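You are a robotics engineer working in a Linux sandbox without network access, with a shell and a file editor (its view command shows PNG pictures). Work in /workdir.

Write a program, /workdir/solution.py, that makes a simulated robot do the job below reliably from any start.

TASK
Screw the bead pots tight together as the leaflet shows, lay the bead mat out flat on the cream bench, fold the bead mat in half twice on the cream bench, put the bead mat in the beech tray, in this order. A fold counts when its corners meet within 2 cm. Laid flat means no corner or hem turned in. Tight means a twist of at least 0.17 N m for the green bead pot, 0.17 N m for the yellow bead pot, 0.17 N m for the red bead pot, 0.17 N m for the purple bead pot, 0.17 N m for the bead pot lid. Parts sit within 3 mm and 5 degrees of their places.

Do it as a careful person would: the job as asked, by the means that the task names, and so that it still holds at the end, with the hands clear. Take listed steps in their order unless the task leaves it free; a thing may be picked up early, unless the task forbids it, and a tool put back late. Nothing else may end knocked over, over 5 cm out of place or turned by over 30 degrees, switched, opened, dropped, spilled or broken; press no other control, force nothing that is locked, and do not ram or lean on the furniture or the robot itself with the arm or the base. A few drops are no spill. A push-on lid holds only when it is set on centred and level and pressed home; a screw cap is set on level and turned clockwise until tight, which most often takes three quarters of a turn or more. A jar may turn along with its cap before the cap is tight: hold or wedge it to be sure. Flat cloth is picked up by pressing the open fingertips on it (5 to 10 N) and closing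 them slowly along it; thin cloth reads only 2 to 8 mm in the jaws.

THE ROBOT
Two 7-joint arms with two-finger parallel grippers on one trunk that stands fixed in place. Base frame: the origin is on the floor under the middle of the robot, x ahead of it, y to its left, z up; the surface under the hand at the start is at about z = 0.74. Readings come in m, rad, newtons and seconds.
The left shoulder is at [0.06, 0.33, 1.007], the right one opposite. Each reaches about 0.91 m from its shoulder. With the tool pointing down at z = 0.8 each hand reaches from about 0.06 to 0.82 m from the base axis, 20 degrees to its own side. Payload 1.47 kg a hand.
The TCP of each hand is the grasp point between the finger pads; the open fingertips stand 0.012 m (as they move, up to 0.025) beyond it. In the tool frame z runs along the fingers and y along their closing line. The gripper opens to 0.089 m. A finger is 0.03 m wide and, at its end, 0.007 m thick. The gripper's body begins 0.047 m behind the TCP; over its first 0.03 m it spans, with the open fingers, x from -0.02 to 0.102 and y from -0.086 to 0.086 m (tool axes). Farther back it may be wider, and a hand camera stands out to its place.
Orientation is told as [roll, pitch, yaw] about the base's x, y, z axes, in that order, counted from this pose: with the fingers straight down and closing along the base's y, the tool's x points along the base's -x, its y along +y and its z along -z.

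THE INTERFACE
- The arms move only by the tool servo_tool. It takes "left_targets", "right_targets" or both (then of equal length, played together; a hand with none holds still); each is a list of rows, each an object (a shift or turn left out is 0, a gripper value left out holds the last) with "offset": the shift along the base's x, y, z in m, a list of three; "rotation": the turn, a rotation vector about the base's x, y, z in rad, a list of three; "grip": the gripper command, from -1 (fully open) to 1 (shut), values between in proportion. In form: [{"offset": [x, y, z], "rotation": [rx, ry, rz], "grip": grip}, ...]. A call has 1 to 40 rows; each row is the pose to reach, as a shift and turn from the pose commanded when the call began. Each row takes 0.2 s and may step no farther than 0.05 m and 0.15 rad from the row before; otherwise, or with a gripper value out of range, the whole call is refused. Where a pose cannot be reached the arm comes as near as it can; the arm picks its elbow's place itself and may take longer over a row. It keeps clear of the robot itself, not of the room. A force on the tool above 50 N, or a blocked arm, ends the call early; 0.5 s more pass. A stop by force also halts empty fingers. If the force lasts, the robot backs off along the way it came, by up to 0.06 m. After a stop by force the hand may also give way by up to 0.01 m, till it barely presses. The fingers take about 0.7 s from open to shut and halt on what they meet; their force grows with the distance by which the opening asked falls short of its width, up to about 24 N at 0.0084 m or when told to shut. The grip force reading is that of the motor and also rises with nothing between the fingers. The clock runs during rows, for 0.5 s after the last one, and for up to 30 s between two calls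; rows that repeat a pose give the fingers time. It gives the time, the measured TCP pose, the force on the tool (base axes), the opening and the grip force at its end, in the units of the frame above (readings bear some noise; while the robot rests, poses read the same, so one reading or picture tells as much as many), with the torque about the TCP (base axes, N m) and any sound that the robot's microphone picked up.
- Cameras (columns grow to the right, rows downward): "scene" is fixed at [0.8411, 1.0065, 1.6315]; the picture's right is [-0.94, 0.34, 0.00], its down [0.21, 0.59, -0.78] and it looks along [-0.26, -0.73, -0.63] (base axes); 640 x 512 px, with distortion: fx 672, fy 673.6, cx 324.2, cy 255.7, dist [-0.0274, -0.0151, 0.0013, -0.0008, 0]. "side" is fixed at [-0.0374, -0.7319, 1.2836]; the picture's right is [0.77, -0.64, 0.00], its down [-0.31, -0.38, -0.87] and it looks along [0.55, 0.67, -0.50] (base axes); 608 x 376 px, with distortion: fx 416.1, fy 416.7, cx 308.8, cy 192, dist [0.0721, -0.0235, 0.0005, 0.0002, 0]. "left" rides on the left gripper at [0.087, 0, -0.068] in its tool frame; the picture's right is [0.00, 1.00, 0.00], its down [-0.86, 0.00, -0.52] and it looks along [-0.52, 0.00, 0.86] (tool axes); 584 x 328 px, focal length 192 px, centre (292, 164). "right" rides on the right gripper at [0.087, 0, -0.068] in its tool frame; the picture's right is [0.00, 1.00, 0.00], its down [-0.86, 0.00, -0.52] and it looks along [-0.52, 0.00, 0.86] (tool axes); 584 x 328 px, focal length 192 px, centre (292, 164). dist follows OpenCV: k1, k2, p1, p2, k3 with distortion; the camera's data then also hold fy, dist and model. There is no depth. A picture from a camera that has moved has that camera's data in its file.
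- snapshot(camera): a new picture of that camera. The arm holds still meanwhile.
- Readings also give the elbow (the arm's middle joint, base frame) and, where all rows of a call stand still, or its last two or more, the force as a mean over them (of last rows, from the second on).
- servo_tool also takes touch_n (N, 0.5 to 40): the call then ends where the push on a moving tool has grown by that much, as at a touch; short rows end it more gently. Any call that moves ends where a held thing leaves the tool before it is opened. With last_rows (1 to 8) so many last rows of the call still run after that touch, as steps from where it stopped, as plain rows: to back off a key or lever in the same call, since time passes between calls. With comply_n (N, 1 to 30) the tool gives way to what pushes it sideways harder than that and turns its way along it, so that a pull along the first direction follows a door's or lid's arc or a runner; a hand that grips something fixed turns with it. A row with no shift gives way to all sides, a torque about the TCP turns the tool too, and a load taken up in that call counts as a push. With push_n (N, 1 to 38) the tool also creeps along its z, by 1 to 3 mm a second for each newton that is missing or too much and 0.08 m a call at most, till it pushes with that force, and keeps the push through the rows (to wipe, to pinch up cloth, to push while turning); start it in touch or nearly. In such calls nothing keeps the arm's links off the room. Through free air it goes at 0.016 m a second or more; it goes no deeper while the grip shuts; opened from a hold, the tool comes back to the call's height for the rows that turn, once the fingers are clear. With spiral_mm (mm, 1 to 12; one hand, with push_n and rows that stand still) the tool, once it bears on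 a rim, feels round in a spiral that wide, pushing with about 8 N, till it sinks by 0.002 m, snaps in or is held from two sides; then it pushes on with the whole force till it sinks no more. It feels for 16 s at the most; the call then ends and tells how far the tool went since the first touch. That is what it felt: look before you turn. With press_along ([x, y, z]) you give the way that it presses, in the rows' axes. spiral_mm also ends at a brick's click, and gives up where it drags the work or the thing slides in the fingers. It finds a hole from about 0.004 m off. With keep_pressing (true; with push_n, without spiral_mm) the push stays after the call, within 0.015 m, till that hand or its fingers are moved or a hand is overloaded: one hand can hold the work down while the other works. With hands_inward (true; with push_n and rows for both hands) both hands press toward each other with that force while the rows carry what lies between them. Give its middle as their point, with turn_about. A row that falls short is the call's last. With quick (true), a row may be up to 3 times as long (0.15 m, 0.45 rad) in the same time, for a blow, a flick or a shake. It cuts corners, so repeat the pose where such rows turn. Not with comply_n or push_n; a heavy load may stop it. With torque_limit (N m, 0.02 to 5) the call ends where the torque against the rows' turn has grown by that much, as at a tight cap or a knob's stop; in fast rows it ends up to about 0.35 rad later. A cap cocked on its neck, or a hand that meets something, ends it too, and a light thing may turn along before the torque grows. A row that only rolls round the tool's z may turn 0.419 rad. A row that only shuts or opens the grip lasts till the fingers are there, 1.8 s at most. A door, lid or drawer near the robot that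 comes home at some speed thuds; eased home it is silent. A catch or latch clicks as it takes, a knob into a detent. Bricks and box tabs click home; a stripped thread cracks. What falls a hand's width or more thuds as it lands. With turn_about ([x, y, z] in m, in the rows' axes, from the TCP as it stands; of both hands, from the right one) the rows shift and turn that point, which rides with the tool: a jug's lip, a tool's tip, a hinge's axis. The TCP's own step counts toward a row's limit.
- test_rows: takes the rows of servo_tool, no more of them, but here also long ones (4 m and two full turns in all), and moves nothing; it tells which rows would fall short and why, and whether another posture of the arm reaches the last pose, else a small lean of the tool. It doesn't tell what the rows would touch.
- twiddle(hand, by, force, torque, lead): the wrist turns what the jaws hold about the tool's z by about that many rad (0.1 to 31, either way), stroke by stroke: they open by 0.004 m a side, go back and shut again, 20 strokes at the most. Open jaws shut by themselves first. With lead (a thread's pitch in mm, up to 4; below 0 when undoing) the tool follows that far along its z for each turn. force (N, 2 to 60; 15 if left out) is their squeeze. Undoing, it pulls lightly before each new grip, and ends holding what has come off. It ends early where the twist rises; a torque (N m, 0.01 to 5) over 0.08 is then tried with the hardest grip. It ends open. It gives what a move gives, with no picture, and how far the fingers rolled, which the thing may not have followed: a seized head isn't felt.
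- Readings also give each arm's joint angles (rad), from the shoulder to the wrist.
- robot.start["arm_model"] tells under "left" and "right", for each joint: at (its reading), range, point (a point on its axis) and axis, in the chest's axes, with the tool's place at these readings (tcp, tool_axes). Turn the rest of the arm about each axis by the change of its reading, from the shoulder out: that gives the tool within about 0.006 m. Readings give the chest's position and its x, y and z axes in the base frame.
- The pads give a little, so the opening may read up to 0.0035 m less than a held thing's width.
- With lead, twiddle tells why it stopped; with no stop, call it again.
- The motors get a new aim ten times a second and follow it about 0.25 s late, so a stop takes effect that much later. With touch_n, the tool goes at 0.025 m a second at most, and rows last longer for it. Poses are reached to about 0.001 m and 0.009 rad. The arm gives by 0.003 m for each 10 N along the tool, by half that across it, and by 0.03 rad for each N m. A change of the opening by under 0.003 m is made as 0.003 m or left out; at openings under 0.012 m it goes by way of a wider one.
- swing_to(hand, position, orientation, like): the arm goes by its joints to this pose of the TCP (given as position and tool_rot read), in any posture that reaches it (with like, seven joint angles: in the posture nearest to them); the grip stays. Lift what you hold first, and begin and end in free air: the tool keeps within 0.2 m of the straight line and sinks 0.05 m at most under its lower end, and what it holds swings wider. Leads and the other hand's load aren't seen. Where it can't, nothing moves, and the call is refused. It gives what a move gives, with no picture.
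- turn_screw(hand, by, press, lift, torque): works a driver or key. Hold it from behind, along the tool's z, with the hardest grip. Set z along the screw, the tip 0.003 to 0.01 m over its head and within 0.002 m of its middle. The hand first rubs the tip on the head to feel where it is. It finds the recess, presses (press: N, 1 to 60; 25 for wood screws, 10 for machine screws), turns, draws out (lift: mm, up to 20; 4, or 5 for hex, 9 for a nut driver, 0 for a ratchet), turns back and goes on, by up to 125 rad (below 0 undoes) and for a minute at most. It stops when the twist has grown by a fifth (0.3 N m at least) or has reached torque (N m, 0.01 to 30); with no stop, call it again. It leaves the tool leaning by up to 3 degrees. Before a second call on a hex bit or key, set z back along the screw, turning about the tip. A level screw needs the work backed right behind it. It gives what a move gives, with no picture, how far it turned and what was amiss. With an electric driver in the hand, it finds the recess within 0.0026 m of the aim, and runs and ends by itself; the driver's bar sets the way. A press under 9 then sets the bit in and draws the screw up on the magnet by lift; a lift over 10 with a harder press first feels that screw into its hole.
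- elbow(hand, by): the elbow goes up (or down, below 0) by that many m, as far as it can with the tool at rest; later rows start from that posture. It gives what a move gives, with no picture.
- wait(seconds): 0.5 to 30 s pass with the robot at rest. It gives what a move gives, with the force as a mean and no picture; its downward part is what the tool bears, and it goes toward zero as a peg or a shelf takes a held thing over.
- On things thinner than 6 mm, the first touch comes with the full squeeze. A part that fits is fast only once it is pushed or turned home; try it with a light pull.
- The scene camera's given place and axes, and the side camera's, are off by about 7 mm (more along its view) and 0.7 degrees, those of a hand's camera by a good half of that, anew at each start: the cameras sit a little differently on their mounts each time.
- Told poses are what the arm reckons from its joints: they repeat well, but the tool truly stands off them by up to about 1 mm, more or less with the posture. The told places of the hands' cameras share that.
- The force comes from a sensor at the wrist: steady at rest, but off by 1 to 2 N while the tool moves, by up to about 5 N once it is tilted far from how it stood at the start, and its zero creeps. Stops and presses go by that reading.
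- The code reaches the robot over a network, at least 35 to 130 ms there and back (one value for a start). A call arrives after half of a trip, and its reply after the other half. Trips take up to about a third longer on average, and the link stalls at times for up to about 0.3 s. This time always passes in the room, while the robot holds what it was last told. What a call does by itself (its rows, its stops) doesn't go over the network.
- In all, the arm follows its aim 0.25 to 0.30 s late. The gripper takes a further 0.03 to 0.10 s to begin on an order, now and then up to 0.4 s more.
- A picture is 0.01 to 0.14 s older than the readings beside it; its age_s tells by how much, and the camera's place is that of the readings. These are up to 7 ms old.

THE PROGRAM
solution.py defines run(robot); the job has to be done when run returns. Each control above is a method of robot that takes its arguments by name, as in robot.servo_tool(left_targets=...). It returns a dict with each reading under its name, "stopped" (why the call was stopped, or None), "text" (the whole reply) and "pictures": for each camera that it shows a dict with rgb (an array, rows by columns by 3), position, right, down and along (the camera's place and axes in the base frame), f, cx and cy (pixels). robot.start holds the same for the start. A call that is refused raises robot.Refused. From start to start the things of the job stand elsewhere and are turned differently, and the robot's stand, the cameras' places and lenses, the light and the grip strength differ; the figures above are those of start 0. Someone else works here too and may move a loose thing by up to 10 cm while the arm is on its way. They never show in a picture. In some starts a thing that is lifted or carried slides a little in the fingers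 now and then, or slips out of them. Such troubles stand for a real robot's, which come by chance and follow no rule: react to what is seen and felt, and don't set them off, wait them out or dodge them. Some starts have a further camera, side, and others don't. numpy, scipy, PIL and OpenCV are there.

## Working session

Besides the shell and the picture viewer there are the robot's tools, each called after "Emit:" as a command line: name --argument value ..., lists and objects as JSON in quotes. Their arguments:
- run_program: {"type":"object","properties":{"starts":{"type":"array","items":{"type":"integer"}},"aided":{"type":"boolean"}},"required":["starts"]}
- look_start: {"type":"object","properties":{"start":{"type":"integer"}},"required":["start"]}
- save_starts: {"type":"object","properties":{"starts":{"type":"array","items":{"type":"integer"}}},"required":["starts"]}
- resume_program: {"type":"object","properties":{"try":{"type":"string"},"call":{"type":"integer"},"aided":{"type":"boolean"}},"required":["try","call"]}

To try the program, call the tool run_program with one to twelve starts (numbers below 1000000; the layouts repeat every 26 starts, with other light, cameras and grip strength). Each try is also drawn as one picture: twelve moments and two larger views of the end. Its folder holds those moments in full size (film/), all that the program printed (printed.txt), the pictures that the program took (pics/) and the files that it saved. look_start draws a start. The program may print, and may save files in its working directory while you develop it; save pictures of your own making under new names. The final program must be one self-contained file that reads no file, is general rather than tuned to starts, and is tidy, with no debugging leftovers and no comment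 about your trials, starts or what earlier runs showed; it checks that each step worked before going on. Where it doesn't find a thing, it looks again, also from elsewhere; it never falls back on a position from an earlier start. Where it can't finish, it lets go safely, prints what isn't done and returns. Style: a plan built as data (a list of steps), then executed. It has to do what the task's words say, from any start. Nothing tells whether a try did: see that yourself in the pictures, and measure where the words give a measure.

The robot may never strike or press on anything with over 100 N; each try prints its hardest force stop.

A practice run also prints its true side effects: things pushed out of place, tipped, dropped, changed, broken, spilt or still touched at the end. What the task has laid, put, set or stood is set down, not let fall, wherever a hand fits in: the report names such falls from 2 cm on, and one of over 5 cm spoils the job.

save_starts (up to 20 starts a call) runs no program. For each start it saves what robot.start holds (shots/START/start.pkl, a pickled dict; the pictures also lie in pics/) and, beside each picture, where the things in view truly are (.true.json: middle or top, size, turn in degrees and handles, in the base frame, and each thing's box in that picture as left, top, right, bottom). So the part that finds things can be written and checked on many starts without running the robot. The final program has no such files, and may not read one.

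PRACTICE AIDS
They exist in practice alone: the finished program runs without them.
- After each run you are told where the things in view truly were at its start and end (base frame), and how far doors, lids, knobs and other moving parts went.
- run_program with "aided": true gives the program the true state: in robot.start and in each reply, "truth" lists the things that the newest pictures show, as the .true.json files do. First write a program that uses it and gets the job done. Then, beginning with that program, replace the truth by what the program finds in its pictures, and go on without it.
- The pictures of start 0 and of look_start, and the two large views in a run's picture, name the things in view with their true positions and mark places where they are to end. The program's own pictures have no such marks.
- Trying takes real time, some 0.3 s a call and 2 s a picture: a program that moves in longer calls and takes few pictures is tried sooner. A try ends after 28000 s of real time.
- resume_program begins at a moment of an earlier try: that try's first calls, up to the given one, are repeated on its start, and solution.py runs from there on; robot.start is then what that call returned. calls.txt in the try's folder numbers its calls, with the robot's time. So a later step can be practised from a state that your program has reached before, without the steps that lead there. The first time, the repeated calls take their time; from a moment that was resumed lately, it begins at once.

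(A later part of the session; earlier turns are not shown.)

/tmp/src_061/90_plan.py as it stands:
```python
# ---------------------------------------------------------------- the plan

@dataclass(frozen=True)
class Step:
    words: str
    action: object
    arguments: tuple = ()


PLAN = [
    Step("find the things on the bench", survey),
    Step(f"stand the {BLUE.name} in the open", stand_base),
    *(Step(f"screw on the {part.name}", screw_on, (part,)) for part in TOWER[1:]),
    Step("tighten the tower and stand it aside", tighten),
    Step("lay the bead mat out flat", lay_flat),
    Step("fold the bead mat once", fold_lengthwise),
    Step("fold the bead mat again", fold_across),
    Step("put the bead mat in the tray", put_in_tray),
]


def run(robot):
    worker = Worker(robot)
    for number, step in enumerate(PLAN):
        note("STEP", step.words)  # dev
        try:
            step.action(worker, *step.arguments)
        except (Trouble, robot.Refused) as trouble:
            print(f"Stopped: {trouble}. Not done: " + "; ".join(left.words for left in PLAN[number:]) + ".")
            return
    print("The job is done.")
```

```bash
cd /workdir/dev; cat src/80_mat.py
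```

```text
# ---------------------------------------------------------------- laying the mat flat

MAT_DIAGONAL = math.hypot(MAT_LONG, MAT_SHORT)
TIP_DEPTH = 0.026
LAYING_MOVES = 24


def square_to(way):
    return np.array([-way[1], way[0]])


def tip_pinch(xy, inward):
    return Pinch(xy + TIP_DEPTH * inward, square_to(inward), 0.044)


def hem_pinch(tip, partner):
    """A pinch by a corner that closes along the hem which leads to another corner."""
    arm, other = tip.arms_toward(partner)
    along = unit(partner - tip.xy)
    inward = square_to(along) * np.sign(square_to(along) @ other)
    along = arm if abs(arm @ inward) < 0.2 else along
    return Pinch(tip.xy + 0.046 * along + 0.018 * inward, -along, 0.04, one_sided=True)


def loose_tip(worker, shape):
    """The tip of a heap that is most likely a corner of the mat and that the left hand can get at."""
    scene = worker.scene

    def merit(tip):
        inside = tip.xy + TIP_DEPTH * tip.inward
        cramped = max(0.06 - scene.gap(np.array([*above(inside, 0.02), 0.0])), 0, scene.bench.outside(inside) + 0.02)
        trails = tip.angle < 2.0 and tip.inward @ worker.trailing < -0.6
        return (dist(tip.xy, shape.centre) - 0.04 * max(tip.angle - 1.6, 0) + 0.12 * trails - 3 * cramped
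                + 3 * min(spare_reach("left", above(inside, 0.03)), 0))

    return max(shape.tips(widest=math.pi), key=merit)


def trail_out(worker, tip):
    """Hangs the mat by a tip and trails it out to the left; returns the tip at its far end."""
    arms, scene = worker.arms, worker.scene
    end = np.array([scene.bench.low[0] + 0.14, min(scene.bench.high[1] - 0.07, mat_line(scene) + 0.36)])
    worker.rest("right")
    pinch(worker, {"left": tip_pinch(tip.xy, tip.inward)})
    hang_by_one(worker, "left", end - 0.52 * ALONG_Y, MAT_DIAGONAL + 0.005, -math.pi / 2 - heading(tip.inward))
    lay_down(worker, "left", end, ALONG_Y, 0.52)
    shape = outline_of_mat(worker, look_down(worker, {"right": end - 0.36 * ALONG_Y}))
    if not shape.found:
        raise Setback("the bead mat's far end is not to be seen")
    return max(shape.tips(widest=math.pi), key=lambda far: dist(far.xy, arms.at("left")[:2]))


def hang_diagonal(worker, shape):
    """Finds a diagonal by trailing the mat, draws it taut and lays it down, so that the other corners trail."""
    tip = trail_out(worker, loose_tip(worker, shape))
    diagonal = worker.arms.at("left")[:2] - tip.xy
    if diagonal[1] < 0.2:
        raise Setback("the bead mat stays bunched up")
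    pinch(worker, {"right": tip_pinch(tip.xy, unit(tip.inward + unit(diagonal)))})
    hang_by_two(worker, 0.1, 0.26, slack=0.012)
    draw_taut(worker, MAT_DIAGONAL - 2 * TIP_DEPTH - 0.008, 2.0)
    draw_along(worker, ((-0.05, 0.26), (-0.05, 0.16), (0.1, 0.06), (0.225, DRAG_HEIGHT)))
    spread_out(worker, SIDES)


def hem_flaw(hem):
    """How unlike a long hem that lies straight the line between two tips is."""
    left, right = hem
    bends = [math.acos(min(tip.arms_toward(other.xy)[0] @ unit(other.xy - tip.xy), 1)) for tip, other in (hem, hem[::-1])]
    return (sum(bends) + 0.7 * sum(abs(tip.angle - math.pi / 2) for tip in hem)
            + 15 * abs(dist(left.xy, right.xy) - MAT_LONG + 0.005))


def crossing(hem, other):
    """Where two hems cross, well away from their ends; or None."""
    a, b, c, d = (tip.xy for tip in (*hem, *other))
    shares = np.linalg.lstsq(np.array([b - a, c - d]).T, c - a, rcond=None)[0]
    return a + shares[0] * (b - a) if np.abs(shares - 0.5).max() < 0.42 else None


def hem_shows(view, hem, notch):
    """How clearly a hem shows, near a notch in the outline, as a dark line on the layer under it."""
    way, cell = unit(hem[0].xy - hem[1].xy), 0.0006
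    along, across = np.meshgrid(np.arange(-0.1, 0.1, cell), np.arange(-0.016, 0.016, cell), indexing="ij")
    points = above(notch + along[..., None] * way + across[..., None] * square_to(way), 0.003)
    on_mat = ndimage.minimum_filter(view.sample(mat_share(view) * view.clear, points) > 0.6, 15)
    lines = on_mat * ndimage.gaussian_filter(view.sample(view.light, points), (2, 1.6), order=(0, 2))
    best = np.zeros(lines.shape[1])
    for row in lines[::5]:
        best = ndimage.maximum_filter1d(best, 3) + row
    note("shows", round(best.max(), 3), hem[0].xy.round(2), hem[1].xy.round(2))  # dev
    return best.max()


def graspable(scene, hem):
    """Whether two corners lie so that each hand can get at one."""
    left, right = (tip.xy for tip in hem)
    return (dist(left, right) > 0.26 and unit(left - right)[1] > 0.4
            and all(scene.bench.outside(tip.xy + TIP_DEPTH * tip.inward) < -0.008
                    and spare_reach(side, above(tip.xy, 0.03)) > -0.08 for side, tip in zip(SIDES, hem)))


def free_hem(worker, shape):
    """Two corners, the left one first, with a long hem between them that nothing lies on; or None."""
    def flaw(hem):
        return hem_flaw(hem) + 0.8 * (worker.trailing @ (hem[0].xy + hem[1].xy - 2 * shape.centre) < 0)

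    hems = sorted(itertools.combinations(sorted(shape.tips(), key=lambda tip: -tip.xy[1]), 2), key=flaw)
    note("hems", [(round(float(flaw(hem)), 2), (hem[0].xy * 100).round().tolist(), (hem[1].xy * 100).round().tolist()) for hem in hems[:2]])  # dev
    if not hems or flaw(hems[0]) > 2.0:
        return None
    best = hems[0]
    for rival in hems[1:]:
        notch = crossing(best, rival)
        if notch is not None and hem_flaw(rival) < 2.6 and 0.4 < shape.share < 0.7:
            view = look_down(worker, {"left" if notch[1] > 0 else "right": notch}, 0.085)[0]
            show_notch(view, notch)  # dev
            best = max((best, rival), key=lambda hem: hem_shows(view, hem, notch))
            break
    return best if graspable(worker.scene, best) else None


def lay_by_hem(worker, shape, hem, overturn=False):
    """Hangs the mat by a long hem and lays it out with that hem leading, if need be on its other face."""
    left, right = hem
    near = square_to(left.xy - right.xy) @ (shape.centre - right.xy) < 0 and not overturn
    pinch(worker, {"left": hem_pinch(left, right.xy), "right": hem_pinch(right, left.xy)})
    hang_by_two(worker, 0.32 if near else 0.1, 0.28, slack=0.012)
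    draw_taut(worker, MAT_LONG - 0.06, 1.2)
    if near:
        draw_along(worker, ((0.32, 0.27), (0.2, 0.2), (0.07, DRAG_HEIGHT + 0.012), (0.045, DRAG_HEIGHT)))
        spread_out(worker, SIDES)
    elif overturn:
        draw_along(worker, ((-0.07, 0.27), (-0.07, 0.19), (0.17, 0.07), (0.25, 0.055)))
        release(worker, SIDES)
    else:
        draw_along(worker, ((-0.03, 0.27), (-0.03, 0.17), (0.17, DRAG_HEIGHT + 0.012), (0.275, DRAG_HEIGHT)))
        spread_out(worker, SIDES)


def scrape(worker, shape, hem):
    """Draws the mat by its sound hem over the bench's edge, which opens a flap under it or turns that one up."""
    left, right = hem
    lay_by_hem(worker, shape, hem, overturn=square_to(left.xy - right.xy) @ (shape.centre - right.xy) < 0)


def sound_hem(worker, shape):
    """The long hem that has no blunt corner, or None."""
    for ends in ([0, 1], [3, 2]):
        if not shape.blunt[ends].any():
            hem = tuple(min(shape.tips(), key=lambda tip: dist(tip.xy, corner)) for corner in shape.corners[ends])
            if hem_flaw(hem) < 1.2 and graspable(worker.scene, hem):
                return hem
    return None


def brush(worker, shape):
    """Brushes outward just above the mat where most of a corner is missing, to turn back a flap that lies on top."""
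    creases = [(shape.rim[np.argmin(np.linalg.norm(shape.rim - corner, axis=1))], corner) for corner in shape.box.corners]
    crease, corner = max(creases, key=lambda pair: dist(*pair))
    way, side = unit(corner - crease), "left" if corner[1] > shape.centre[1] else "right"
    worker.rest(other_side(side))
    poses = touch_poses(worker, {side: (2 * crease - corner - 0.035 * way, way)}, 0.0)
    touch_down(worker, poses)
    end = leaned(side, poses[side].over(corner))
    worker.arms.go(side, end, end.raised(0.07), step=0.012)


def smooth(worker, shape):
    """Strokes the two corners of the side that lacks most apart."""
    first = np.argmax(shape.lacks)
    ends = sorted(shape.corners[[first, (first + 1) % 4]], key=heading, reverse=True)
    strokes = {}
    for side, corner, other in zip(SIDES, ends, ends[::-1]):
        outward = unit(corner - shape.centre)
        strokes[side] = corner - 0.024 * outward, 0.03 * unit(unit(corner - other) + 0.25 * outward)
    stroke(worker, strokes)


def fetch(worker, shape):
    """Lifts the mat off the tray and lays it on the bench."""
    worker.rest("left")
    pinch(worker, {"right": Pinch(shape.centre, ALONG_Y)})
    hang_by_one(worker, "right", shape.centre, 0.3, 0.0)
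    abandon_mat(worker)


def next_move(worker, shape, moves, gained):
    """What to do next to a mat that has had some moves, with the arguments for it; None once it lies flat."""
    bench = worker.scene.bench
    strokes = len(list(itertools.takewhile(lambda move: move is smooth, reversed(moves))))
    spread = shape.share > 0.86 and bench.outside(shape.rim).max() < 0 and shape.rim[:, 0].max() < bench.low[0] + 0.34
    note("flat?", round(shape.share, 3), (shape.lacks * 1000).round(), round(shape.dents * 1000), shape.blunt * 1)  # dev
    if worker.scene.tray.outside(shape.centre) < 0.03:
        return fetch, ()
    if spread and shape.blunt.any():
        if moves[-1:] != [brush]:
            return brush, ()
        if scrape not in moves[-3:] and (hem := sound_hem(worker, shape)):
            return scrape, (hem,)
    elif spread:
        if shape.share > 0.955 and shape.lacks.max() < 0.013 + 0.001 * strokes and shape.dents < 0.009 + 0.001 * strokes:
            return None
        if strokes < 3 and shape.lacks.max() < 0.045:
            return smooth, ()
    hopeful = shape.share > 0.65 or moves[-1:] == [hang_diagonal] or (moves and gained)
    since = list(itertools.takewhile(lambda move: move is not hang_diagonal, reversed(moves)))
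    if hopeful and since.count(lay_by_hem) < 4 and (hem := free_hem(worker, shape)):
        return lay_by_hem, (hem,)
    return hang_diagonal, ()


def lay_flat(worker):
    """Hangs the mat by a diagonal, then by its long hems, and smooths it, till all of it lies open."""
    moves, share = [], 0.0
    for _ in range(LAYING_MOVES):
        shape = see_mat(worker)
        choice, share = next_move(worker, shape, moves, shape.share > share + 0.06), shape.share
        if choice is None:
            return
        move, arguments = choice
        moves.append(move)
        note("ACT", move.__name__.split("_")[-1])  # dev
        try:
            move(worker, shape, *arguments)
        except Setback:
            note("setback", sys.exc_info()[1])  # dev
            abandon_mat(worker)
    raise Trouble("the bead mat would not lie flat")


# ---------------------------------------------------------------- folding the mat and putting it away

OVERHANG, FROM_HEM, SCOOP_TILT = 0.04, 0.048, 0.98


def see_tray(worker):
    """Looks at the tray from above, from more places if it is not where it was."""
    scene, views = worker.scene, []
    for aside in (0.0, 0.12, -0.12):
        views += look_down(worker, {"right": scene.tray.centre + aside * ALONG_Y})
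        if tray := find_tray(views, scene.bench, scene.tray):
            note("tray", tray.centre, round(tray.yaw, 3), DEV["truth"].get("beech tray", {}).get("centre"), DEV["truth"].get("beech tray", {}).get("yaw"))  # dev
            scene.tray = tray
            return tray
    raise Trouble("the tray is nowhere to be seen")


def left_rim(tray):
    """The middle of the tray's left rim, and the way that leads out of the tray over it."""
    out, depth = max(((toward(tray.yaw + turn * math.pi / 2), tray.size[turn % 2]) for turn in range(4)),
                     key=lambda option: option[0][1])
    return tray.centre + out * depth / 2, out


def strip_place(scene):
    """Where the middle of the first fold is to lie, and the way along it from the tray."""
    rim, out = left_rim(scene.tray)
    along = unit(out + ALONG_Y)
    slide = np.clip(scene.bench.low[0] + 0.17 - (rim + 0.14 * along)[0], -0.05, 0.05)
    middle = rim - slide * square_to(out) + (MAT_LONG / 2 - OVERHANG) * along
    return middle - (MAT_SHORT / 4 - 0.01) * square_to(along), along


def check_fold(shape, size):
    """Layers that miss each other make the outline larger than the packet, or dent it."""
    over = shape.box.size - size
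    note("folded?", (over * 1000).round(1), round(shape.share, 3), round(shape.dents * 1000), "GAP", gaps())  # dev
    if over.max() > 0.016 or over.min() < -0.022 or shape.dents > 0.016:
        raise Setback("the corners of the fold do not meet")


def fold_lengthwise(worker):
    """Lifts the mat by its middle line, so that the halves hang together, and lays it with one end on the tray's rim."""
    scene = worker.scene
    see_tray(worker)
    near_left, near_right, far_right, far_left = see_mat(worker).corners
    ends = {"left": (near_left + far_left) / 2, "right": (near_right + far_right) / 2}
    along = unit(ends["left"] - ends["right"])
    pinch(worker, {side: Pinch(end - 0.02 * OUTWARD[side] * along + 0.003 * square_to(along), square_to(along))
                   for side, end in ends.items()})
    end, along = strip_place(scene)
    way, angle = -square_to(along), heading(along)
    run = (end[0] - scene.bench.low[0] + 0.04) / way[0]
    middle, first_angle, _ = hands_line(worker.arms)
    swing(worker, [(*middle, first_angle, 0.15), (*(end - run * way), angle, 0.165)], settle=1)
    stations = ((run, 0.09), (run - 0.095, DRAG_HEIGHT + 0.012), (0.0, DRAG_HEIGHT))
    swing(worker, [(*(end - back * way), angle, height) for back, height in stations],
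          step=0.022, settle=1, right_higher=TRAY_HEIGHT + 0.003)
    slip_off(worker, way, 0.02)
    scene.mat_at, worker.trailing = end - 0.05 * way, unit(ALONG_Y - ALONG_X)
    check_fold(see_mat(worker), (MAT_LONG - 0.005, MAT_SHORT / 2 + 0.005))


def scoop_pose(side, tip, height, way, width, tilt=SCOOP_TILT):
    """A hand with its fingers slanting down along a way and its lower fingertip at a place.

    A tilt below zero turns the hand over, so that the fingers slant the other way.
    """
    pose = Pose(np.zeros(3), wrap(heading(way) - math.pi / 2) + OUTWARD[side] * math.pi, width=width, roll=-tilt)
    _, across, along = pose.axes.T
    return replace(pose, at=above(tip, height) - tip_length(width) * along + width / 2 * across * np.sign(across[2]))


def scoop(worker, side, tip, way, depth, heights):
    """Pushes the lower fingertip so deep under an edge of the mat, and shuts the jaws while it rises."""
    arms, width = worker.arms, 0.05
    start = scoop_pose(side, tip - (depth + 0.015) * way, heights[0], way, width)
    worker.rest(other_side(side))
    bring_hands(worker, {side: start.raised(0.08)})
    if arms.go(side, start, step=0.02, settle=1) or arms.go(side, start.over(start.at[:2] + (depth + 0.015) * way), step=0.008, settle=1):
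        raise Setback("a hand cannot get at the edge of the bead mat")
    closeup(worker, side)  # dev
    arms.go(side, *(scoop_pose(side, tip, height, way, opening)
                    for height, opening in np.linspace((heights[0], width), (heights[1], 0.0), 5)[1:]), settle=3)
    worker.pinches[side] = Pinch(tip, way)
    note("scooped", side, arms.opening(side), arms.read(side, "ft_force"), mat_state(True), DEV["truth"].get("beech tray", {}).get("centre"))  # dev
    if not pinching(worker, side):
        raise Setback("the edge of the bead mat could not be taken")


def draw_off(worker, side, width):
    """Opens a slanting hand a little and draws it off the mat."""
    arms = worker.arms
    pose = arms.pose(side)
    arms.go(side, pose.raised(0.003, width=width / 2), pose.raised(0.005, width=width), settle=1)
    back = replace(pose, at=pose.raised(0.005).at - 0.06 * pose.axes[:, 2])
    arms.go(side, back, back.raised(0.06, roll=pose.roll * 0.7), back.raised(0.1, roll=0.0), step=0.02, persist=True)
    worker.pinches.clear()


def fold_across(worker):
    """Takes both layers of the end that lies on the tray's rim and turns them over, like a page, on to the other end."""
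    scene = worker.scene
    strip = see_mat(worker)
    near_left, near_right, _, far_left = strip.corners
    rim, out = left_rim(scene.tray)
    along = toward(strip.box.yaw)
    raised = Shape(look_down(worker, {"right": near_right + 0.05 * ALONG_X}, 0.16), Grid.around(rim, 0.16, 0.002), 0.024).rim
    near_right, far_right = (raised[np.argmax(raised @ (sign * square_to(along) - along))] for sign in (1, -1))
    edge = near_right + FROM_HEM * unit(far_right - near_right)
    depth = ((rim - edge) @ out - F2["from_rim"]) / (along @ out)
    if not -0.005 < depth < 0.04:
        raise Setback("the end of the bead mat does not lie on the tray's rim")
    tip, goal = edge + depth * along, near_left + FROM_HEM * unit(far_left - near_left)
    note("end", near_right, far_right, "depth", depth, "held", MAT_LONG - dist(tip, goal), mat_state())  # dev
    goal = goal - (MAT_LONG - dist(tip, goal) + F2["extra"]) * along
    side, last = next(((side, tilt) for side in SIDES[::-1] for tilt in (0.8, 0.65, 0.5)
                       if reaches(side, scoop_pose(side, goal, 0.02, along, 0.0, -tilt))), ("right", 0.35))
    scoop(worker, side, tip, along, depth, (0.013, 0.03))
    turn = [scoop_pose(side, tip + (goal - tip) * (1 - math.cos(math.pi * share)) / 2,
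                       0.03 - 0.011 * share + 0.115 * math.sin(math.pi * share), along, 0.0,
                       SCOOP_TILT - (SCOOP_TILT + last) * share) for share in np.linspace(0.1, 1, 10)]
    move_mat(worker, {side: [worker.arms.pose(side).raised(0.012), *turn]}, step=0.02, settle=1, upright=False)
    note("turned", last, mat_state(True))  # dev
    draw_off(worker, side, 0.016)
    scene.mat_at = goal - 0.06 * along
    look_down(worker, {"left": near_left + 0.04 * ALONG_X}, 0.1)  # dev
    check_fold(see_mat(worker), (MAT_LONG / 2, MAT_SHORT / 2))


def put_in_tray(worker):
    """Takes the packet by its fold and draws it over the tray's rim, so that its layers trail together."""
    tray = see_tray(worker)
    packet, depth = see_mat(worker).box, 0.015
    along, (_, out) = toward(packet.yaw), left_rim(tray)
    tip = packet.place((depth - packet.size[0] / 2, 0.0))
    scoop(worker, "right", tip, along, depth, (0.0075, 0.0135))
    end = tray.centre - (MAT_LONG / 4 - depth + 0.002) * out
    stations = ((tip - 0.04 * along, 0.075, along, SCOOP_TILT), (end + 0.19 * out, 0.075, out, SCOOP_TILT),
                (end + 0.09 * out, 0.075, out, SCOOP_TILT), (end + 0.02 * out, 0.045, out, 0.9), (end, 0.024, out, 0.8))
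    move_mat(worker, {"right": [scoop_pose("right", xy, height, way, 0.0, tilt) for xy, height, way, tilt in stations]},
             step=0.018, settle=1, upright=False)
    note("laid", worker.arms.read("right", "ft_force"), mat_state(True))  # dev
    draw_off(worker, "right", 0.02)
    worker.scene.mat_at = tray.centre
    shape = see_mat(worker, TRAY_FLOOR + 0.004)
    note("in tray", tray.outside(shape.rim).max())  # dev
    check_fold(shape, (MAT_LONG / 2, MAT_SHORT / 2))
    if tray.outside(shape.rim).max() > 0:
        raise Setback("the bead mat hangs over the tray's rim")


F2 = dict(from_rim=0.014, extra=0.003)
```

```bash
cd /workdir/dev; cat src/70_cloth.py src/90_plan.py src/50_worker.py
```

```text
# ---------------------------------------------------------------- handling the mat

PINCHED, DRAG_HEIGHT = 0.0006, 0.031
ALONG_X, ALONG_Y = np.eye(2)


@dataclass(frozen=True)
class Pinch:
    """Where the fingers meet and which way they open; if it is one-sided, only the finger ahead moves."""
    xy: np.ndarray
    across: np.ndarray
    width: float = 0.04
    one_sided: bool = False
    yaw: float = None

    @property
    def slide(self):
        """The hand's shift for each unit by which the jaws open."""
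        return self.across / 2 * self.one_sided


def bring_hands(worker, poses):
    """Brings one or both hands to their poses through free air; a hand that is in the way goes first."""
    arms = worker.arms
    for side in sorted(poses, key=lambda side: -dist(poses[side].at, arms.at(other_side(side)))):
        other = other_side(side)
        if dist(poses[side].at[:2], arms.at(other)[:2]) < 0.2 and not pinching(worker, other) and (
                other not in poses or dist(poses[other].at, arms.at(other)) > 0.01):
            worker.rest(other)
        worker.travel(side, poses[side], settle=0)


def look_down(worker, spots, height=0.25):
    """Views of the bench from above, {side: place to look at}."""
    poses = {}
    for side, xy in spots.items():
        pose = Pose(above((max(xy[0] + 0.07, 0.22 + 0.8 * height), xy[1]), height), 0.0, 0.4, 0.0)
        while not reaches(side, pose):
            pose = pose.over(pose.at[:2] + 0.02 * unit(SHOULDER[side][:2] - pose.at[:2]), pitch=pose.pitch * 0.85)
        poses[side] = replace(pose, yaw=float(np.clip(0.0, *yaw_range(side, pose.at))))
    bring_hands(worker, poses)
    worker.arms.follow({side: [pose] for side, pose in poses.items()}, settle=1)
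    return [worker.look(side) for side in spots]


def outline_of_mat(worker, views, height=0.002):
    scene = worker.scene
    shape = Shape(views, Grid(scene.bench.low - 0.04, scene.bench.high - (0.06, 0.0), 0.002), height)
    if shape.found:
        scene.note_mat(shape.grid.value(shape.mask, scene.grid.points) > 0.5)
    show(worker, views, shape)  # dev
    return shape


def see_mat(worker, height=0.002):
    """Looks at the mat with both hands empty, from more places till all of it is seen."""
    scene, views = worker.scene, []
    for forward, aside in ((0.0, 0.0), (-0.06, 0.06), (0.05, -0.06), (0.0, 0.35), (0.0, -0.35)):
        x, y = scene.mat_at + (forward, aside)
        sides = [side for side in SIDES if OUTWARD[side] * y > -0.22]
        views += look_down(worker, {side: (x, y + OUTWARD[side] * 0.13 * (len(sides) - 1)) for side in sides})
        shape = outline_of_mat(worker, views, height)
        if shape.whole or (shape.found and scene.bench.outside(shape.rim).max() > 0):
            break
    if not shape.found:
        raise Trouble("the bead mat is nowhere to be seen")
    return shape


def pinching(worker, side):
    return side in worker.pinches and worker.arms.opening(side) > PINCHED


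def touch_poses(worker, spots, width, liked=()):
    """Poses with the fingertips just over the bench, {side: (place, way in which the jaws open)}, that have room."""
    def options(side, xy, across):
        yaws = yaws_like(side, xy, heading(across) + math.pi / 2, math.pi)
        return [leaned(side, Pose(above(xy, tip_length(width) + 0.004), yaw, width=width)) for yaw in yaws]

    def cost(poses):
        balls = {side: hand_balls([pose], width)[0] for side, pose in poses.items()}
        gap = min(worker.scene.gap(own[own[:, 3] > 0.01]).min() for own in balls.values())
        balls = {side: balls.get(side, worker.balls(side)) for side in SIDES}
        return (100 * max(0.02 - gap, 0) + 100 * max(0.04 - apart(*balls.values()).min(), 0)
                + 0.1 * sum(abs(pose.yaw - dict(liked).get(side, OUTWARD[side] * 1.2)) for side, pose in poses.items()))

    choices = itertools.product(*(options(side, *spot) for side, spot in spots.items()))
    return min((dict(zip(spots, poses)) for poses in choices), key=cost)


def touch_down(worker, poses):
    """Lowers the hands to their poses, or till they bear on the mat."""
    arms = worker.arms
    bring_hands(worker, {side: pose.raised(0.07) for side, pose in poses.items()})
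    arms.follow({side: [pose.raised(0.025)] for side, pose in poses.items()}, step=0.025, settle=1)
    if any(dist(arms.at(side), pose.raised(0.025).at) > 0.012 for side, pose in poses.items()):
        raise Setback("a hand cannot get at the bead mat")
    arms.follow({side: [pose] for side, pose in poses.items()}, step=0.005, settle=1, touch_n=12)


def work_jaws(arms, slides, widths, force):
    """Presses the fingertips on and takes the jaws through some openings, while each hand slides along."""
    arms.call("servo_tool", push_n=force, **{
        f"{side}_targets": [{}] * 4 + [{"grip": grip_value(width), "offset": [*(slide * (width - widths[0])), 0.0]}
                                       for width in (*widths[1:], widths[-1])] for side, slide in slides.items()})


def pinch(worker, pinches, force=8):
    """Pinches the mat, {side: Pinch}; a hand that comes up empty tries once more, wider and harder."""
    arms = worker.arms
    for wider in (0.0, 0.015):
        empty = {side: grip for side, grip in pinches.items() if not pinching(worker, side)}
        if empty:
            width = min(max(grip.width for grip in empty.values()) + wider, FULL_OPENING)
            touch_down(worker, touch_poses(worker, {side: (grip.xy + grip.slide * width, grip.across)
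                                                    for side, grip in empty.items()}, width,
                                           {side: grip.yaw for side, grip in empty.items() if grip.yaw is not None}))
            work_jaws(arms, {side: grip.slide for side, grip in empty.items()}, np.linspace(width, 0, 8 + 4 * (width > 0.06)),
                      force + 2 * bool(wider))
            worker.pinches.update(empty)
            arms.follow({side: [arms.pose(side).raised(0.012)] for side in empty}, step=0.012)
            note("pinched", {side: (arms.opening(side), round(arms.pose(side).height, 4)) for side in empty})  # dev
    if not all(pinching(worker, side) for side in pinches):
        raise Setback("the bead mat could not be pinched")


def move_mat(worker, paths, step=0.03, settle=0, upright=True):
    """Takes the pinching hands through lists of poses."""
    if upright:
        paths = {side: [leaned(side, pose) for pose in poses] for side, poses in paths.items()}
    stopped = worker.arms.follow(paths, step, settle, persist=True)
    if stopped not in (None, "out of reach") or not all(pinching(worker, side) for side in paths):
        raise Setback("the bead mat slipped from the fingers")


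def turned_yaw(side, xy, yaw):
    """The yaw in the wrist's range that is the same as a yaw, or nearest to it."""
    low, high = yaw_range(side, xy)
    return float(np.clip((low + high) / 2 + wrap(yaw - (low + high) / 2), low - 0.15, high + 0.15))


def hang_by_one(worker, side, xy, height, turn):
    """Lifts the mat with one hand and lets it hang over a place, turned by an angle."""
    pose = worker.arms.pose(side)
    lifted = pose.over(pose.at, height)
    move_mat(worker, {side: [lifted, lifted.over(xy, yaw=turned_yaw(side, xy, pose.yaw + turn))]}, settle=3)


def hands_line(arms):
    """The middle between the hands, the heading from the right one to the left one, and their distance."""
    left, right = (arms.at(side)[:2] for side in SIDES)
    return (left + right) / 2, math.pi / 2 + wrap(heading(left - right) - math.pi / 2), dist(left, right)


def swing(worker, stations, span=None, step=0.03, settle=0, right_higher=0.0):
    """Takes both pinching hands through stations: (x and y of their middle, heading of their line, height)."""
    poses = {side: worker.arms.pose(side) for side in SIDES}
    middle, angle, now = hands_line(worker.arms)
    stations = np.array([(*middle, angle, poses["left"].height), *stations])
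    stations = np.concatenate([np.linspace(a, b, 2 + int(abs(b[2] - a[2]) / 0.3))[1:] for a, b in zip(stations, stations[1:])])
    move_mat(worker, {side: [Pose(above((x, y) + OUTWARD[side] * (span or now) / 2 * toward(turned), height),
                                  pose.yaw + turned - angle).raised(right_higher * (side == "right"))
                             for x, y, turned, height in stations]
                      for side, pose in poses.items()}, step, settle)


def draw_taut(worker, longest, tension):
    """Moves the pinching hands apart till the mat pulls."""
    arms = worker.arms
    poses = {side: arms.pose(side) for side in SIDES}
    _, angle, span = hands_line(arms)
    way = toward(angle)

    def pull():
        return (arms.read("right", "ft_force") - arms.read("left", "ft_force"))[:2] @ way

    arms.rows("left", [{}] * 3)
    loose, gain, pulls = pull(), 0.0, []
    while span + gain < longest and pull() - loose < tension:
        gain += 0.005 * tension
        move_mat(worker, {side: [pose.over(pose.at[:2] + OUTWARD[side] * gain / 2 * way)]
                          for side, pose in poses.items()}, settle=2)
        pulls.append(round(float(pull() - loose), 1))  # dev
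    note("span", span + gain, pulls[-4:], len(pulls), mat_state(True))  # dev


def hang_by_two(worker, ahead, height, slack=0.0):
    """Lifts the mat with both hands and hangs it along the bench's edge, so far ahead of it."""
    middle, angle, span = hands_line(worker.arms)
    place = (worker.scene.bench.low[0] + ahead, mat_line(worker.scene))
    swing(worker, [(*middle, angle, height * 0.9), (*place, math.pi / 2, height)], span - slack, settle=1)


def draw_along(worker, stations):
    """Draws the mat that both hands hold through stations: (distance ahead of the bench's edge, height)."""
    scene = worker.scene
    edge, y = scene.bench.low[0], mat_line(scene)
    swing(worker, [(edge + ahead, y, math.pi / 2, height) for ahead, height in stations], step=0.022, settle=1)
    worker.trailing = ALONG_X * np.sign(stations[-2][0] - stations[-1][0])
    scene.mat_at = np.array([edge + stations[-1][0], y]) + 0.1 * worker.trailing
    note("laid", mat_state(True))  # dev


def release(worker, sides):
    """Opens the fingers where they are and lifts them clear."""
    arms = worker.arms
    arms.call("servo_tool", **{f"{side}_targets": [{"grip": grip_value(0.035)}] for side in sides})
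    arms.follow({side: [arms.pose(side).raised(0.07)] for side in sides}, step=0.03)
    for side in sides:
        del worker.pinches[side]


def lay_down(worker, side, end, way, run):
    """Lowers the mat that hangs from one hand while moving along a way, so that it trails behind."""
    pose = worker.arms.pose(side)
    stations = ((run, pose.height - 0.015), (run - 0.12, pose.height - 0.055), (0.04, DRAG_HEIGHT + 0.008), (0.0, DRAG_HEIGHT))
    note("hung", mat_state(True))  # dev
    move_mat(worker, {side: [pose.over(end - way * back, height) for back, height in stations]}, step=0.025, settle=1)
    worker.scene.mat_at = end - way * pose.height / 2
    note("laid", mat_state(True))  # dev


def spread_out(worker, sides):
    """Lets go by opening the fingertips on the bench, which draws the pleat out again."""
    arms, slides = worker.arms, {}
    for side in sides:
        across = toward(arms.pose(side).yaw + math.pi / 2)
        outward = np.sign(across @ (arms.at(side) - arms.at(other_side(side)))[:2])
        slides[side] = outward * across / 2 * worker.pinches.pop(side).one_sided
    arms.follow({side: [arms.pose(side).over(arms.at(side), tip_length(0) + 0.003)] for side in sides}, step=0.01)
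    work_jaws(arms, slides, np.linspace(0, 0.05, 7), 5)
    arms.follow({side: [arms.pose(side).raised(0.08)] for side in sides}, step=0.03)


def slip_off(worker, way, wipe):
    """Lets go of a fold; the trailing finger stays where it is, then wipes the pleat over."""
    arms, width = worker.arms, 0.027
    rows = [{"grip": grip_value(width * share), "offset": [*(way * width / 2 * share), 0.0]} for share in (0.33, 0.66, 1, 1)]
    rows += [{"offset": [*(way * (width / 2 + wipe * share)), rise]}
             for share, rise in ((0.33, 0.002), (0.66, 0.004), (1, 0.008), (1, 0.04), (1, 0.075))]
    arms.call("servo_tool", **{f"{side}_targets": rows for side in worker.pinches})
    worker.pinches.clear()


def abandon_mat(worker):
    """Brings what a hand still holds of the mat over the bench, lowers it, lets go and lifts the hands clear."""
    arms, scene = worker.arms, worker.scene
    keeper = next((side for side in SIDES if pinching(worker, side) and arms.pose(side).height > 0.07), None)
    for side in set(worker.pinches) - {keeper}:
        release(worker, [side])
    if keeper:
        pose, outward = arms.pose(keeper), OUTWARD[keeper] * ALONG_Y
        scene.mat_at = np.array([scene.bench.low[0] + 0.17, mat_line(scene)])
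        worker.rest(other_side(keeper))
        stations = pose.over(pose.at, 0.4), pose.over(scene.mat_at - 0.1 * outward, 0.4), pose.over(scene.mat_at + 0.2 * outward, 0.05)
        arms.go(keeper, *(leaned(keeper, station) for station in stations), step=0.025, persist=True)
        release(worker, [keeper])
    for side in SIDES:
        if arms.pose(side).height < 0.1:
            arms.go(side, arms.pose(side).over(arms.at(side), 0.12))


def stroke(worker, strokes):
    """Presses the shut fingertips on the mat and draws them along, {side: (start, shift)}."""
    arms = worker.arms
    touch_down(worker, touch_poses(worker, strokes, 0.0))
    arms.call("servo_tool", push_n=4, **{
        f"{side}_targets": [{}] * 5 + [{"offset": [*(share * shift), 0.0]} for share in np.linspace(0, 1, 7)]
        for side, (_, shift) in strokes.items()})
    arms.follow({side: [arms.pose(side).raised(0.07)] for side in strokes}, step=0.03)


# ---------------------------------------------------------------- the plan

@dataclass(frozen=True)
class Step:
    """What is done, by which action, and the action to go back to after a setback."""
    words: str
    action: object
    arguments: tuple = ()
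    back_to: object = None


PLAN = [
    Step("find the things on the bench", survey),
    Step(f"stand the {BLUE.name} in the open", stand_base),
    *(Step(f"screw on the {part.name}", screw_on, (part,)) for part in TOWER[1:]),
    Step("tighten the tower and stand it aside", tighten),
    Step("lay the bead mat out flat", lay_flat),
    Step("fold the bead mat once", fold_lengthwise, back_to=lay_flat),
    Step("fold the bead mat again", fold_across, back_to=lay_flat),
    Step("put the bead mat in the tray", put_in_tray, back_to=lay_flat),
]
SETBACKS = 6


def carry_out(worker, undone):
    """Works off a list of steps, which is kept up to date."""
    setbacks = 0
    while undone:
        step = undone[0]
        note("STEP", step.words)  # dev
        try:
            step.action(worker, *step.arguments)
            del undone[0]
        except Setback as setback:
            setbacks += 1
            note("SETBACK", setback)  # dev
            if step.back_to is None or setbacks > SETBACKS:
                raise
            print(f"Laying the bead mat out again: {setback}.")
            abandon_mat(worker)
            undone[:] = PLAN[[earlier.action for earlier in PLAN].index(step.back_to):]


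def stand_clear(worker):
    """Sets down whatever the hands still hold and lifts them clear."""
    arms = worker.arms
    for side in SIDES:
        if holds(worker, side):
            arms.go(side, arms.pose(side).over(arms.at(side), worker.hang[side] - 0.01), step=0.005, touch_n=3)
            let_go(worker, side)
    abandon_mat(worker)


def run(robot):
    worker, undone = Worker(robot), list(PLAN)
    try:
        carry_out(worker, undone)
        print("The job is done.")
    except (Trouble, robot.Refused) as trouble:
        note("TROUBLE", trouble)  # dev
        print(f"Stopped: {trouble}. Not done: " + "; ".join(step.words for step in undone) + ".")
        with contextlib.suppress(Trouble, robot.Refused):
            stand_clear(worker)
# ---------------------------------------------------------------- the worker

def other_side(side):
    return SIDES[1 - SIDES.index(side)]


class Worker:
    """The robot together with what it has learnt of the scene."""

    def __init__(self, robot):
        self.arms = Arms(robot)
        self.cameras = {side: Camera(robot.start["pictures"][side]) for side in SIDES}
        self.sightings, self.landmarks = [], {}
        self.scene = None
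        self.hang = dict.fromkeys(SIDES, 0.0)
        self.pinches = {}
        self.trailing = np.zeros(2)

    def look(self, side):
        view = View(self.arms.robot.snapshot(camera=side)["pictures"][side], self.cameras[side])
        if self.scene:
            view.hide(leaflet_corners(self.scene.leaflet))
        return view

    def balls(self, side):
        return hand_balls([self.arms.pose(side)], self.arms.opening(side), self.hang[side])[0]

    def travel(self, side, goal, settle=1):
        """Moves a hand through free air; returns why it stopped early, if it did."""
        arms = self.arms
        width = max(arms.opening(side), goal.width or 0.0)
        way = route(self.scene, side, arms.pose(side), goal, width, self.hang[side], self.balls(other_side(side)))
        if way is None:
            raise Trouble(f"the {side} hand finds no free way")
        note("travel", side, [(p.at.round(3).tolist(), round(p.yaw, 1)) for p in way])  # dev
        way = [replace(pose, width=goal.width) for pose in way]
        stopped = arms.go(side, *way, step=0.03 if self.hang[side] else 0.04, settle=settle)
        if stopped == "out of reach" and arms.awkward(side) and not self.hang[side]:
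            arms.resettle(side, self.rest_pose(side).at)
        note("   travel end", arms.read(side, "elbow"), arms.read(side, "joint angles"))  # dev
        if not self.hang[side]:
            arms.raise_elbow(side)
        return stopped

    def rest_pose(self, side):
        outward = OUTWARD[side]
        aside = np.clip(outward * self.scene.bench.centre[1] + 0.55, 0.15, 0.6)
        return Pose(above((0.3, outward * aside), 0.23), outward * 0.9, width=FULL_OPENING)

    def rest(self, side):
        if dist(self.arms.at(side), self.rest_pose(side).at) > 0.03:
            self.travel(side, self.rest_pose(side), settle=0)

    def outline(self, view, part, guess):
        return Outline(view, self.scene.stack_of(part), guess)

    def outline_place(self, view, part, guess, reach=0.012):
        """The exact place of a part, or of the tower, that stands near a guess, or None."""
        xy, contrast = self.outline(view, part, guess).fit(reach)
        DEV["n"] > 13 and note("   fit", part.name, contrast)  # dev
        return xy if contrast > 0.17 and np.abs(xy - guess).max() < reach else None

    def add_sighting(self, view, part, xy):
        landmark = self.landmarks.setdefault(part, len(self.sightings))
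        self.sightings.append(Sighting(view, landmark, xy, *self.outline(view, part, xy).stretches(xy)))

    def calibrate(self):
        if self.sightings:
            places = calibrate(list(self.cameras.values()), self.sightings)
            self.scene.places.update({part: places[landmark] for part, landmark in self.landmarks.items()})

    def moved(self, part, xy=None):
        """Notes a part's new place, or that it has none."""
        self.landmarks.pop(part, None)
        self.scene.places.pop(part, None)
        if xy is not None:
            self.scene.places[part] = np.array(xy[:2])

    def recognise(self, views, part, grid):
        free = (self.scene.leaflet.outside(grid.points) > 0.01) & (self.scene.bench.outside(grid.points) < -0.012)
        return spot(views, self.scene.stack_of(part), grid, free)

    def keep_track(self, view, part):
        """Notes it if a view shows that a part was moved; returns how surely it shows the part."""
        last = self.scene.places[part]
        xy, sure = self.recognise([view], part, Grid.around(last, 0.16, 0.003))
        if dist(xy, last) > 0.03 and sure > 0.6:
            note("moved", part.name, last, xy, sure)  # dev
            self.moved(part, xy)
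        return (xy, sure) if dist(xy, self.scene.places[part]) < 0.03 else (last, 0.0)

    def locate(self, side, part, close=False):
        """Looks at a part from where the hand is and keeps track of its neighbours; returns its place or None."""
        view = self.look(side)
        for neighbour, xy in list(self.scene.places.items()):
            if neighbour is not part and dist(xy, self.arms.at(side)[:2]) < 0.2:
                self.keep_track(view, neighbour)
        for neighbour, xy in self.scene.places.items():
            if dist(xy, view.origin[:2]) < dist(self.scene.places[part], view.origin[:2]):
                view.hide(can_corners(xy, self.scene.height(neighbour)))
        if self.hang[side]:
            view.hide(can_corners(self.arms.at(side)[:2], 0.02) + (0, 0, self.arms.pose(side).height - self.hang[side]))
        xy = self.outline_place(view, part, self.scene.places[part], 0.009) if close else None
        if xy is None and not self.hang[side]:
            rough, sure = self.keep_track(view, part)
            xy = self.outline_place(view, part, rough, 0.014) if sure > 0.42 else None
        if xy is None:
            return None
        if dist(xy, self.scene.places[part]) > 0.005:
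            self.moved(part, xy)
        self.add_sighting(view, part, xy)
        self.calibrate()
        self.scene.places[part] = self.outline(view, part, xy).fit(0.004)[0]
        return self.scene.places[part]

    def lookouts(self):
        """Poses from which the hands, between them, see the whole bench."""
        near, middle = self.scene.bench.low[0], self.scene.bench.centre[1]
        for forward, aside in ((0.2, 0.3), (0.2, 0.0), (0.2, -0.3), (0.36, 0.42), (0.36, -0.42), (0.08, 0.12)):
            xy = np.array([near + forward, middle + aside])
            side = "left" if xy[1] > -0.02 else "right"
            while not reaches(side, Pose(above(xy, 0.22), 0.0)):
                xy += 0.02 * unit(SHOULDER[side][:2] - xy)
            yield side, Pose(above(xy, 0.22), bearing(side, xy) + OUTWARD[side] * 0.1, 0.15, FULL_OPENING)

    def search(self, part):
        """Looks round the bench till a part is seen."""
        for side in SIDES:
            if self.arms.pose(side).height < 0.2:
                self.arms.go(side, self.arms.pose(side).over(self.arms.at(side), 0.21))
        views, grid = [], Grid(self.scene.bench.low, self.scene.bench.high, 0.003)
        for side, pose in self.lookouts():
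            self.rest(other_side(side))
            self.travel(side, pose)
            views.append(self.look(side))
            xy, sure = self.recognise(views, part, grid)
            note("search", part.name, xy, sure)  # dev
            if sure > 0.62:
                break
        if sure < 0.35:
            raise Trouble(f"the {part.name} is nowhere to be seen")
        self.moved(part, xy)

    def map_mat(self, views):
        """Notes where the heaped mat lies."""
        scene = self.scene
        covered = fused(views, scene.grid, mat_share, 0.02)[0] > 0.45
        if BLUE in scene.places:
            covered &= np.linalg.norm(scene.grid.points - scene.places[BLUE], axis=-1) > 0.036
        scene.note_mat(largest_patch(covered & (scene.leaflet.outside(scene.grid.points) > 0)))


def survey(worker):
    """Looks over the bench from several sides, finds the things and calibrates the hands' cameras."""
    arms = worker.arms
    views = [View(arms.robot.start["pictures"][side], worker.cameras[side]) for side in SIDES]
    middle = (arms.at("left")[1] + arms.at("right")[1]) / 2 - 0.04
    for side in SIDES:
        if arms.awkward(side):
            arms.resettle(side, arms.at(side) + (-0.03, OUTWARD[side] * 0.08, 0.05))
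    for shift in (0.0, 0.08, -0.08):
        arms.follow({side: [Pose(above((0.42, middle + shift + OUTWARD[side] * 0.3), 0.27), 0.0, 0.25, FULL_OPENING)]
                     for side in SIDES}, settle=1)
        views += [worker.look(side) for side in SIDES]
        arms.follow({side: [Pose(above((0.47, middle + shift - 0.04 + OUTWARD[side] * 0.2), 0.17), OUTWARD[side] * 0.8)]
                     for side in SIDES})
        for turn in (2.2, 1.7):
            arms.roll({side: OUTWARD[side] * turn for side in SIDES}, settle=1)
            views += [worker.look(side) for side in SIDES]
        arms.roll({side: OUTWARD[side] * -2.9 for side in SIDES})
        bench = find_bench(views)
        leaflet, tray = (find(views, bench) if bench else None for find in (find_leaflet, find_tray))
        if leaflet and tray:
            break
    else:
        raise Trouble("the bench, the leaflet or the tray is not to be seen")
    worker.scene = Scene(bench, leaflet, tray)
    for view in views:
        view.hide(leaflet_corners(leaflet))
    for part in TOWER:
        xy, sure = worker.recognise(views, part, Grid(bench.low, bench.high, 0.003))
        note("survey", part.name, xy, sure, off(part, xy))  # dev
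        if sure > 0.45:
            worker.moved(part, xy)
            for view in views:
                if (exact := worker.outline_place(view, part, xy)) is not None:
                    worker.add_sighting(view, part, exact)
    worker.calibrate()
    worker.map_mat(views)
    for part in TOWER:
        if part not in worker.scene.places:
            worker.search(part)
```

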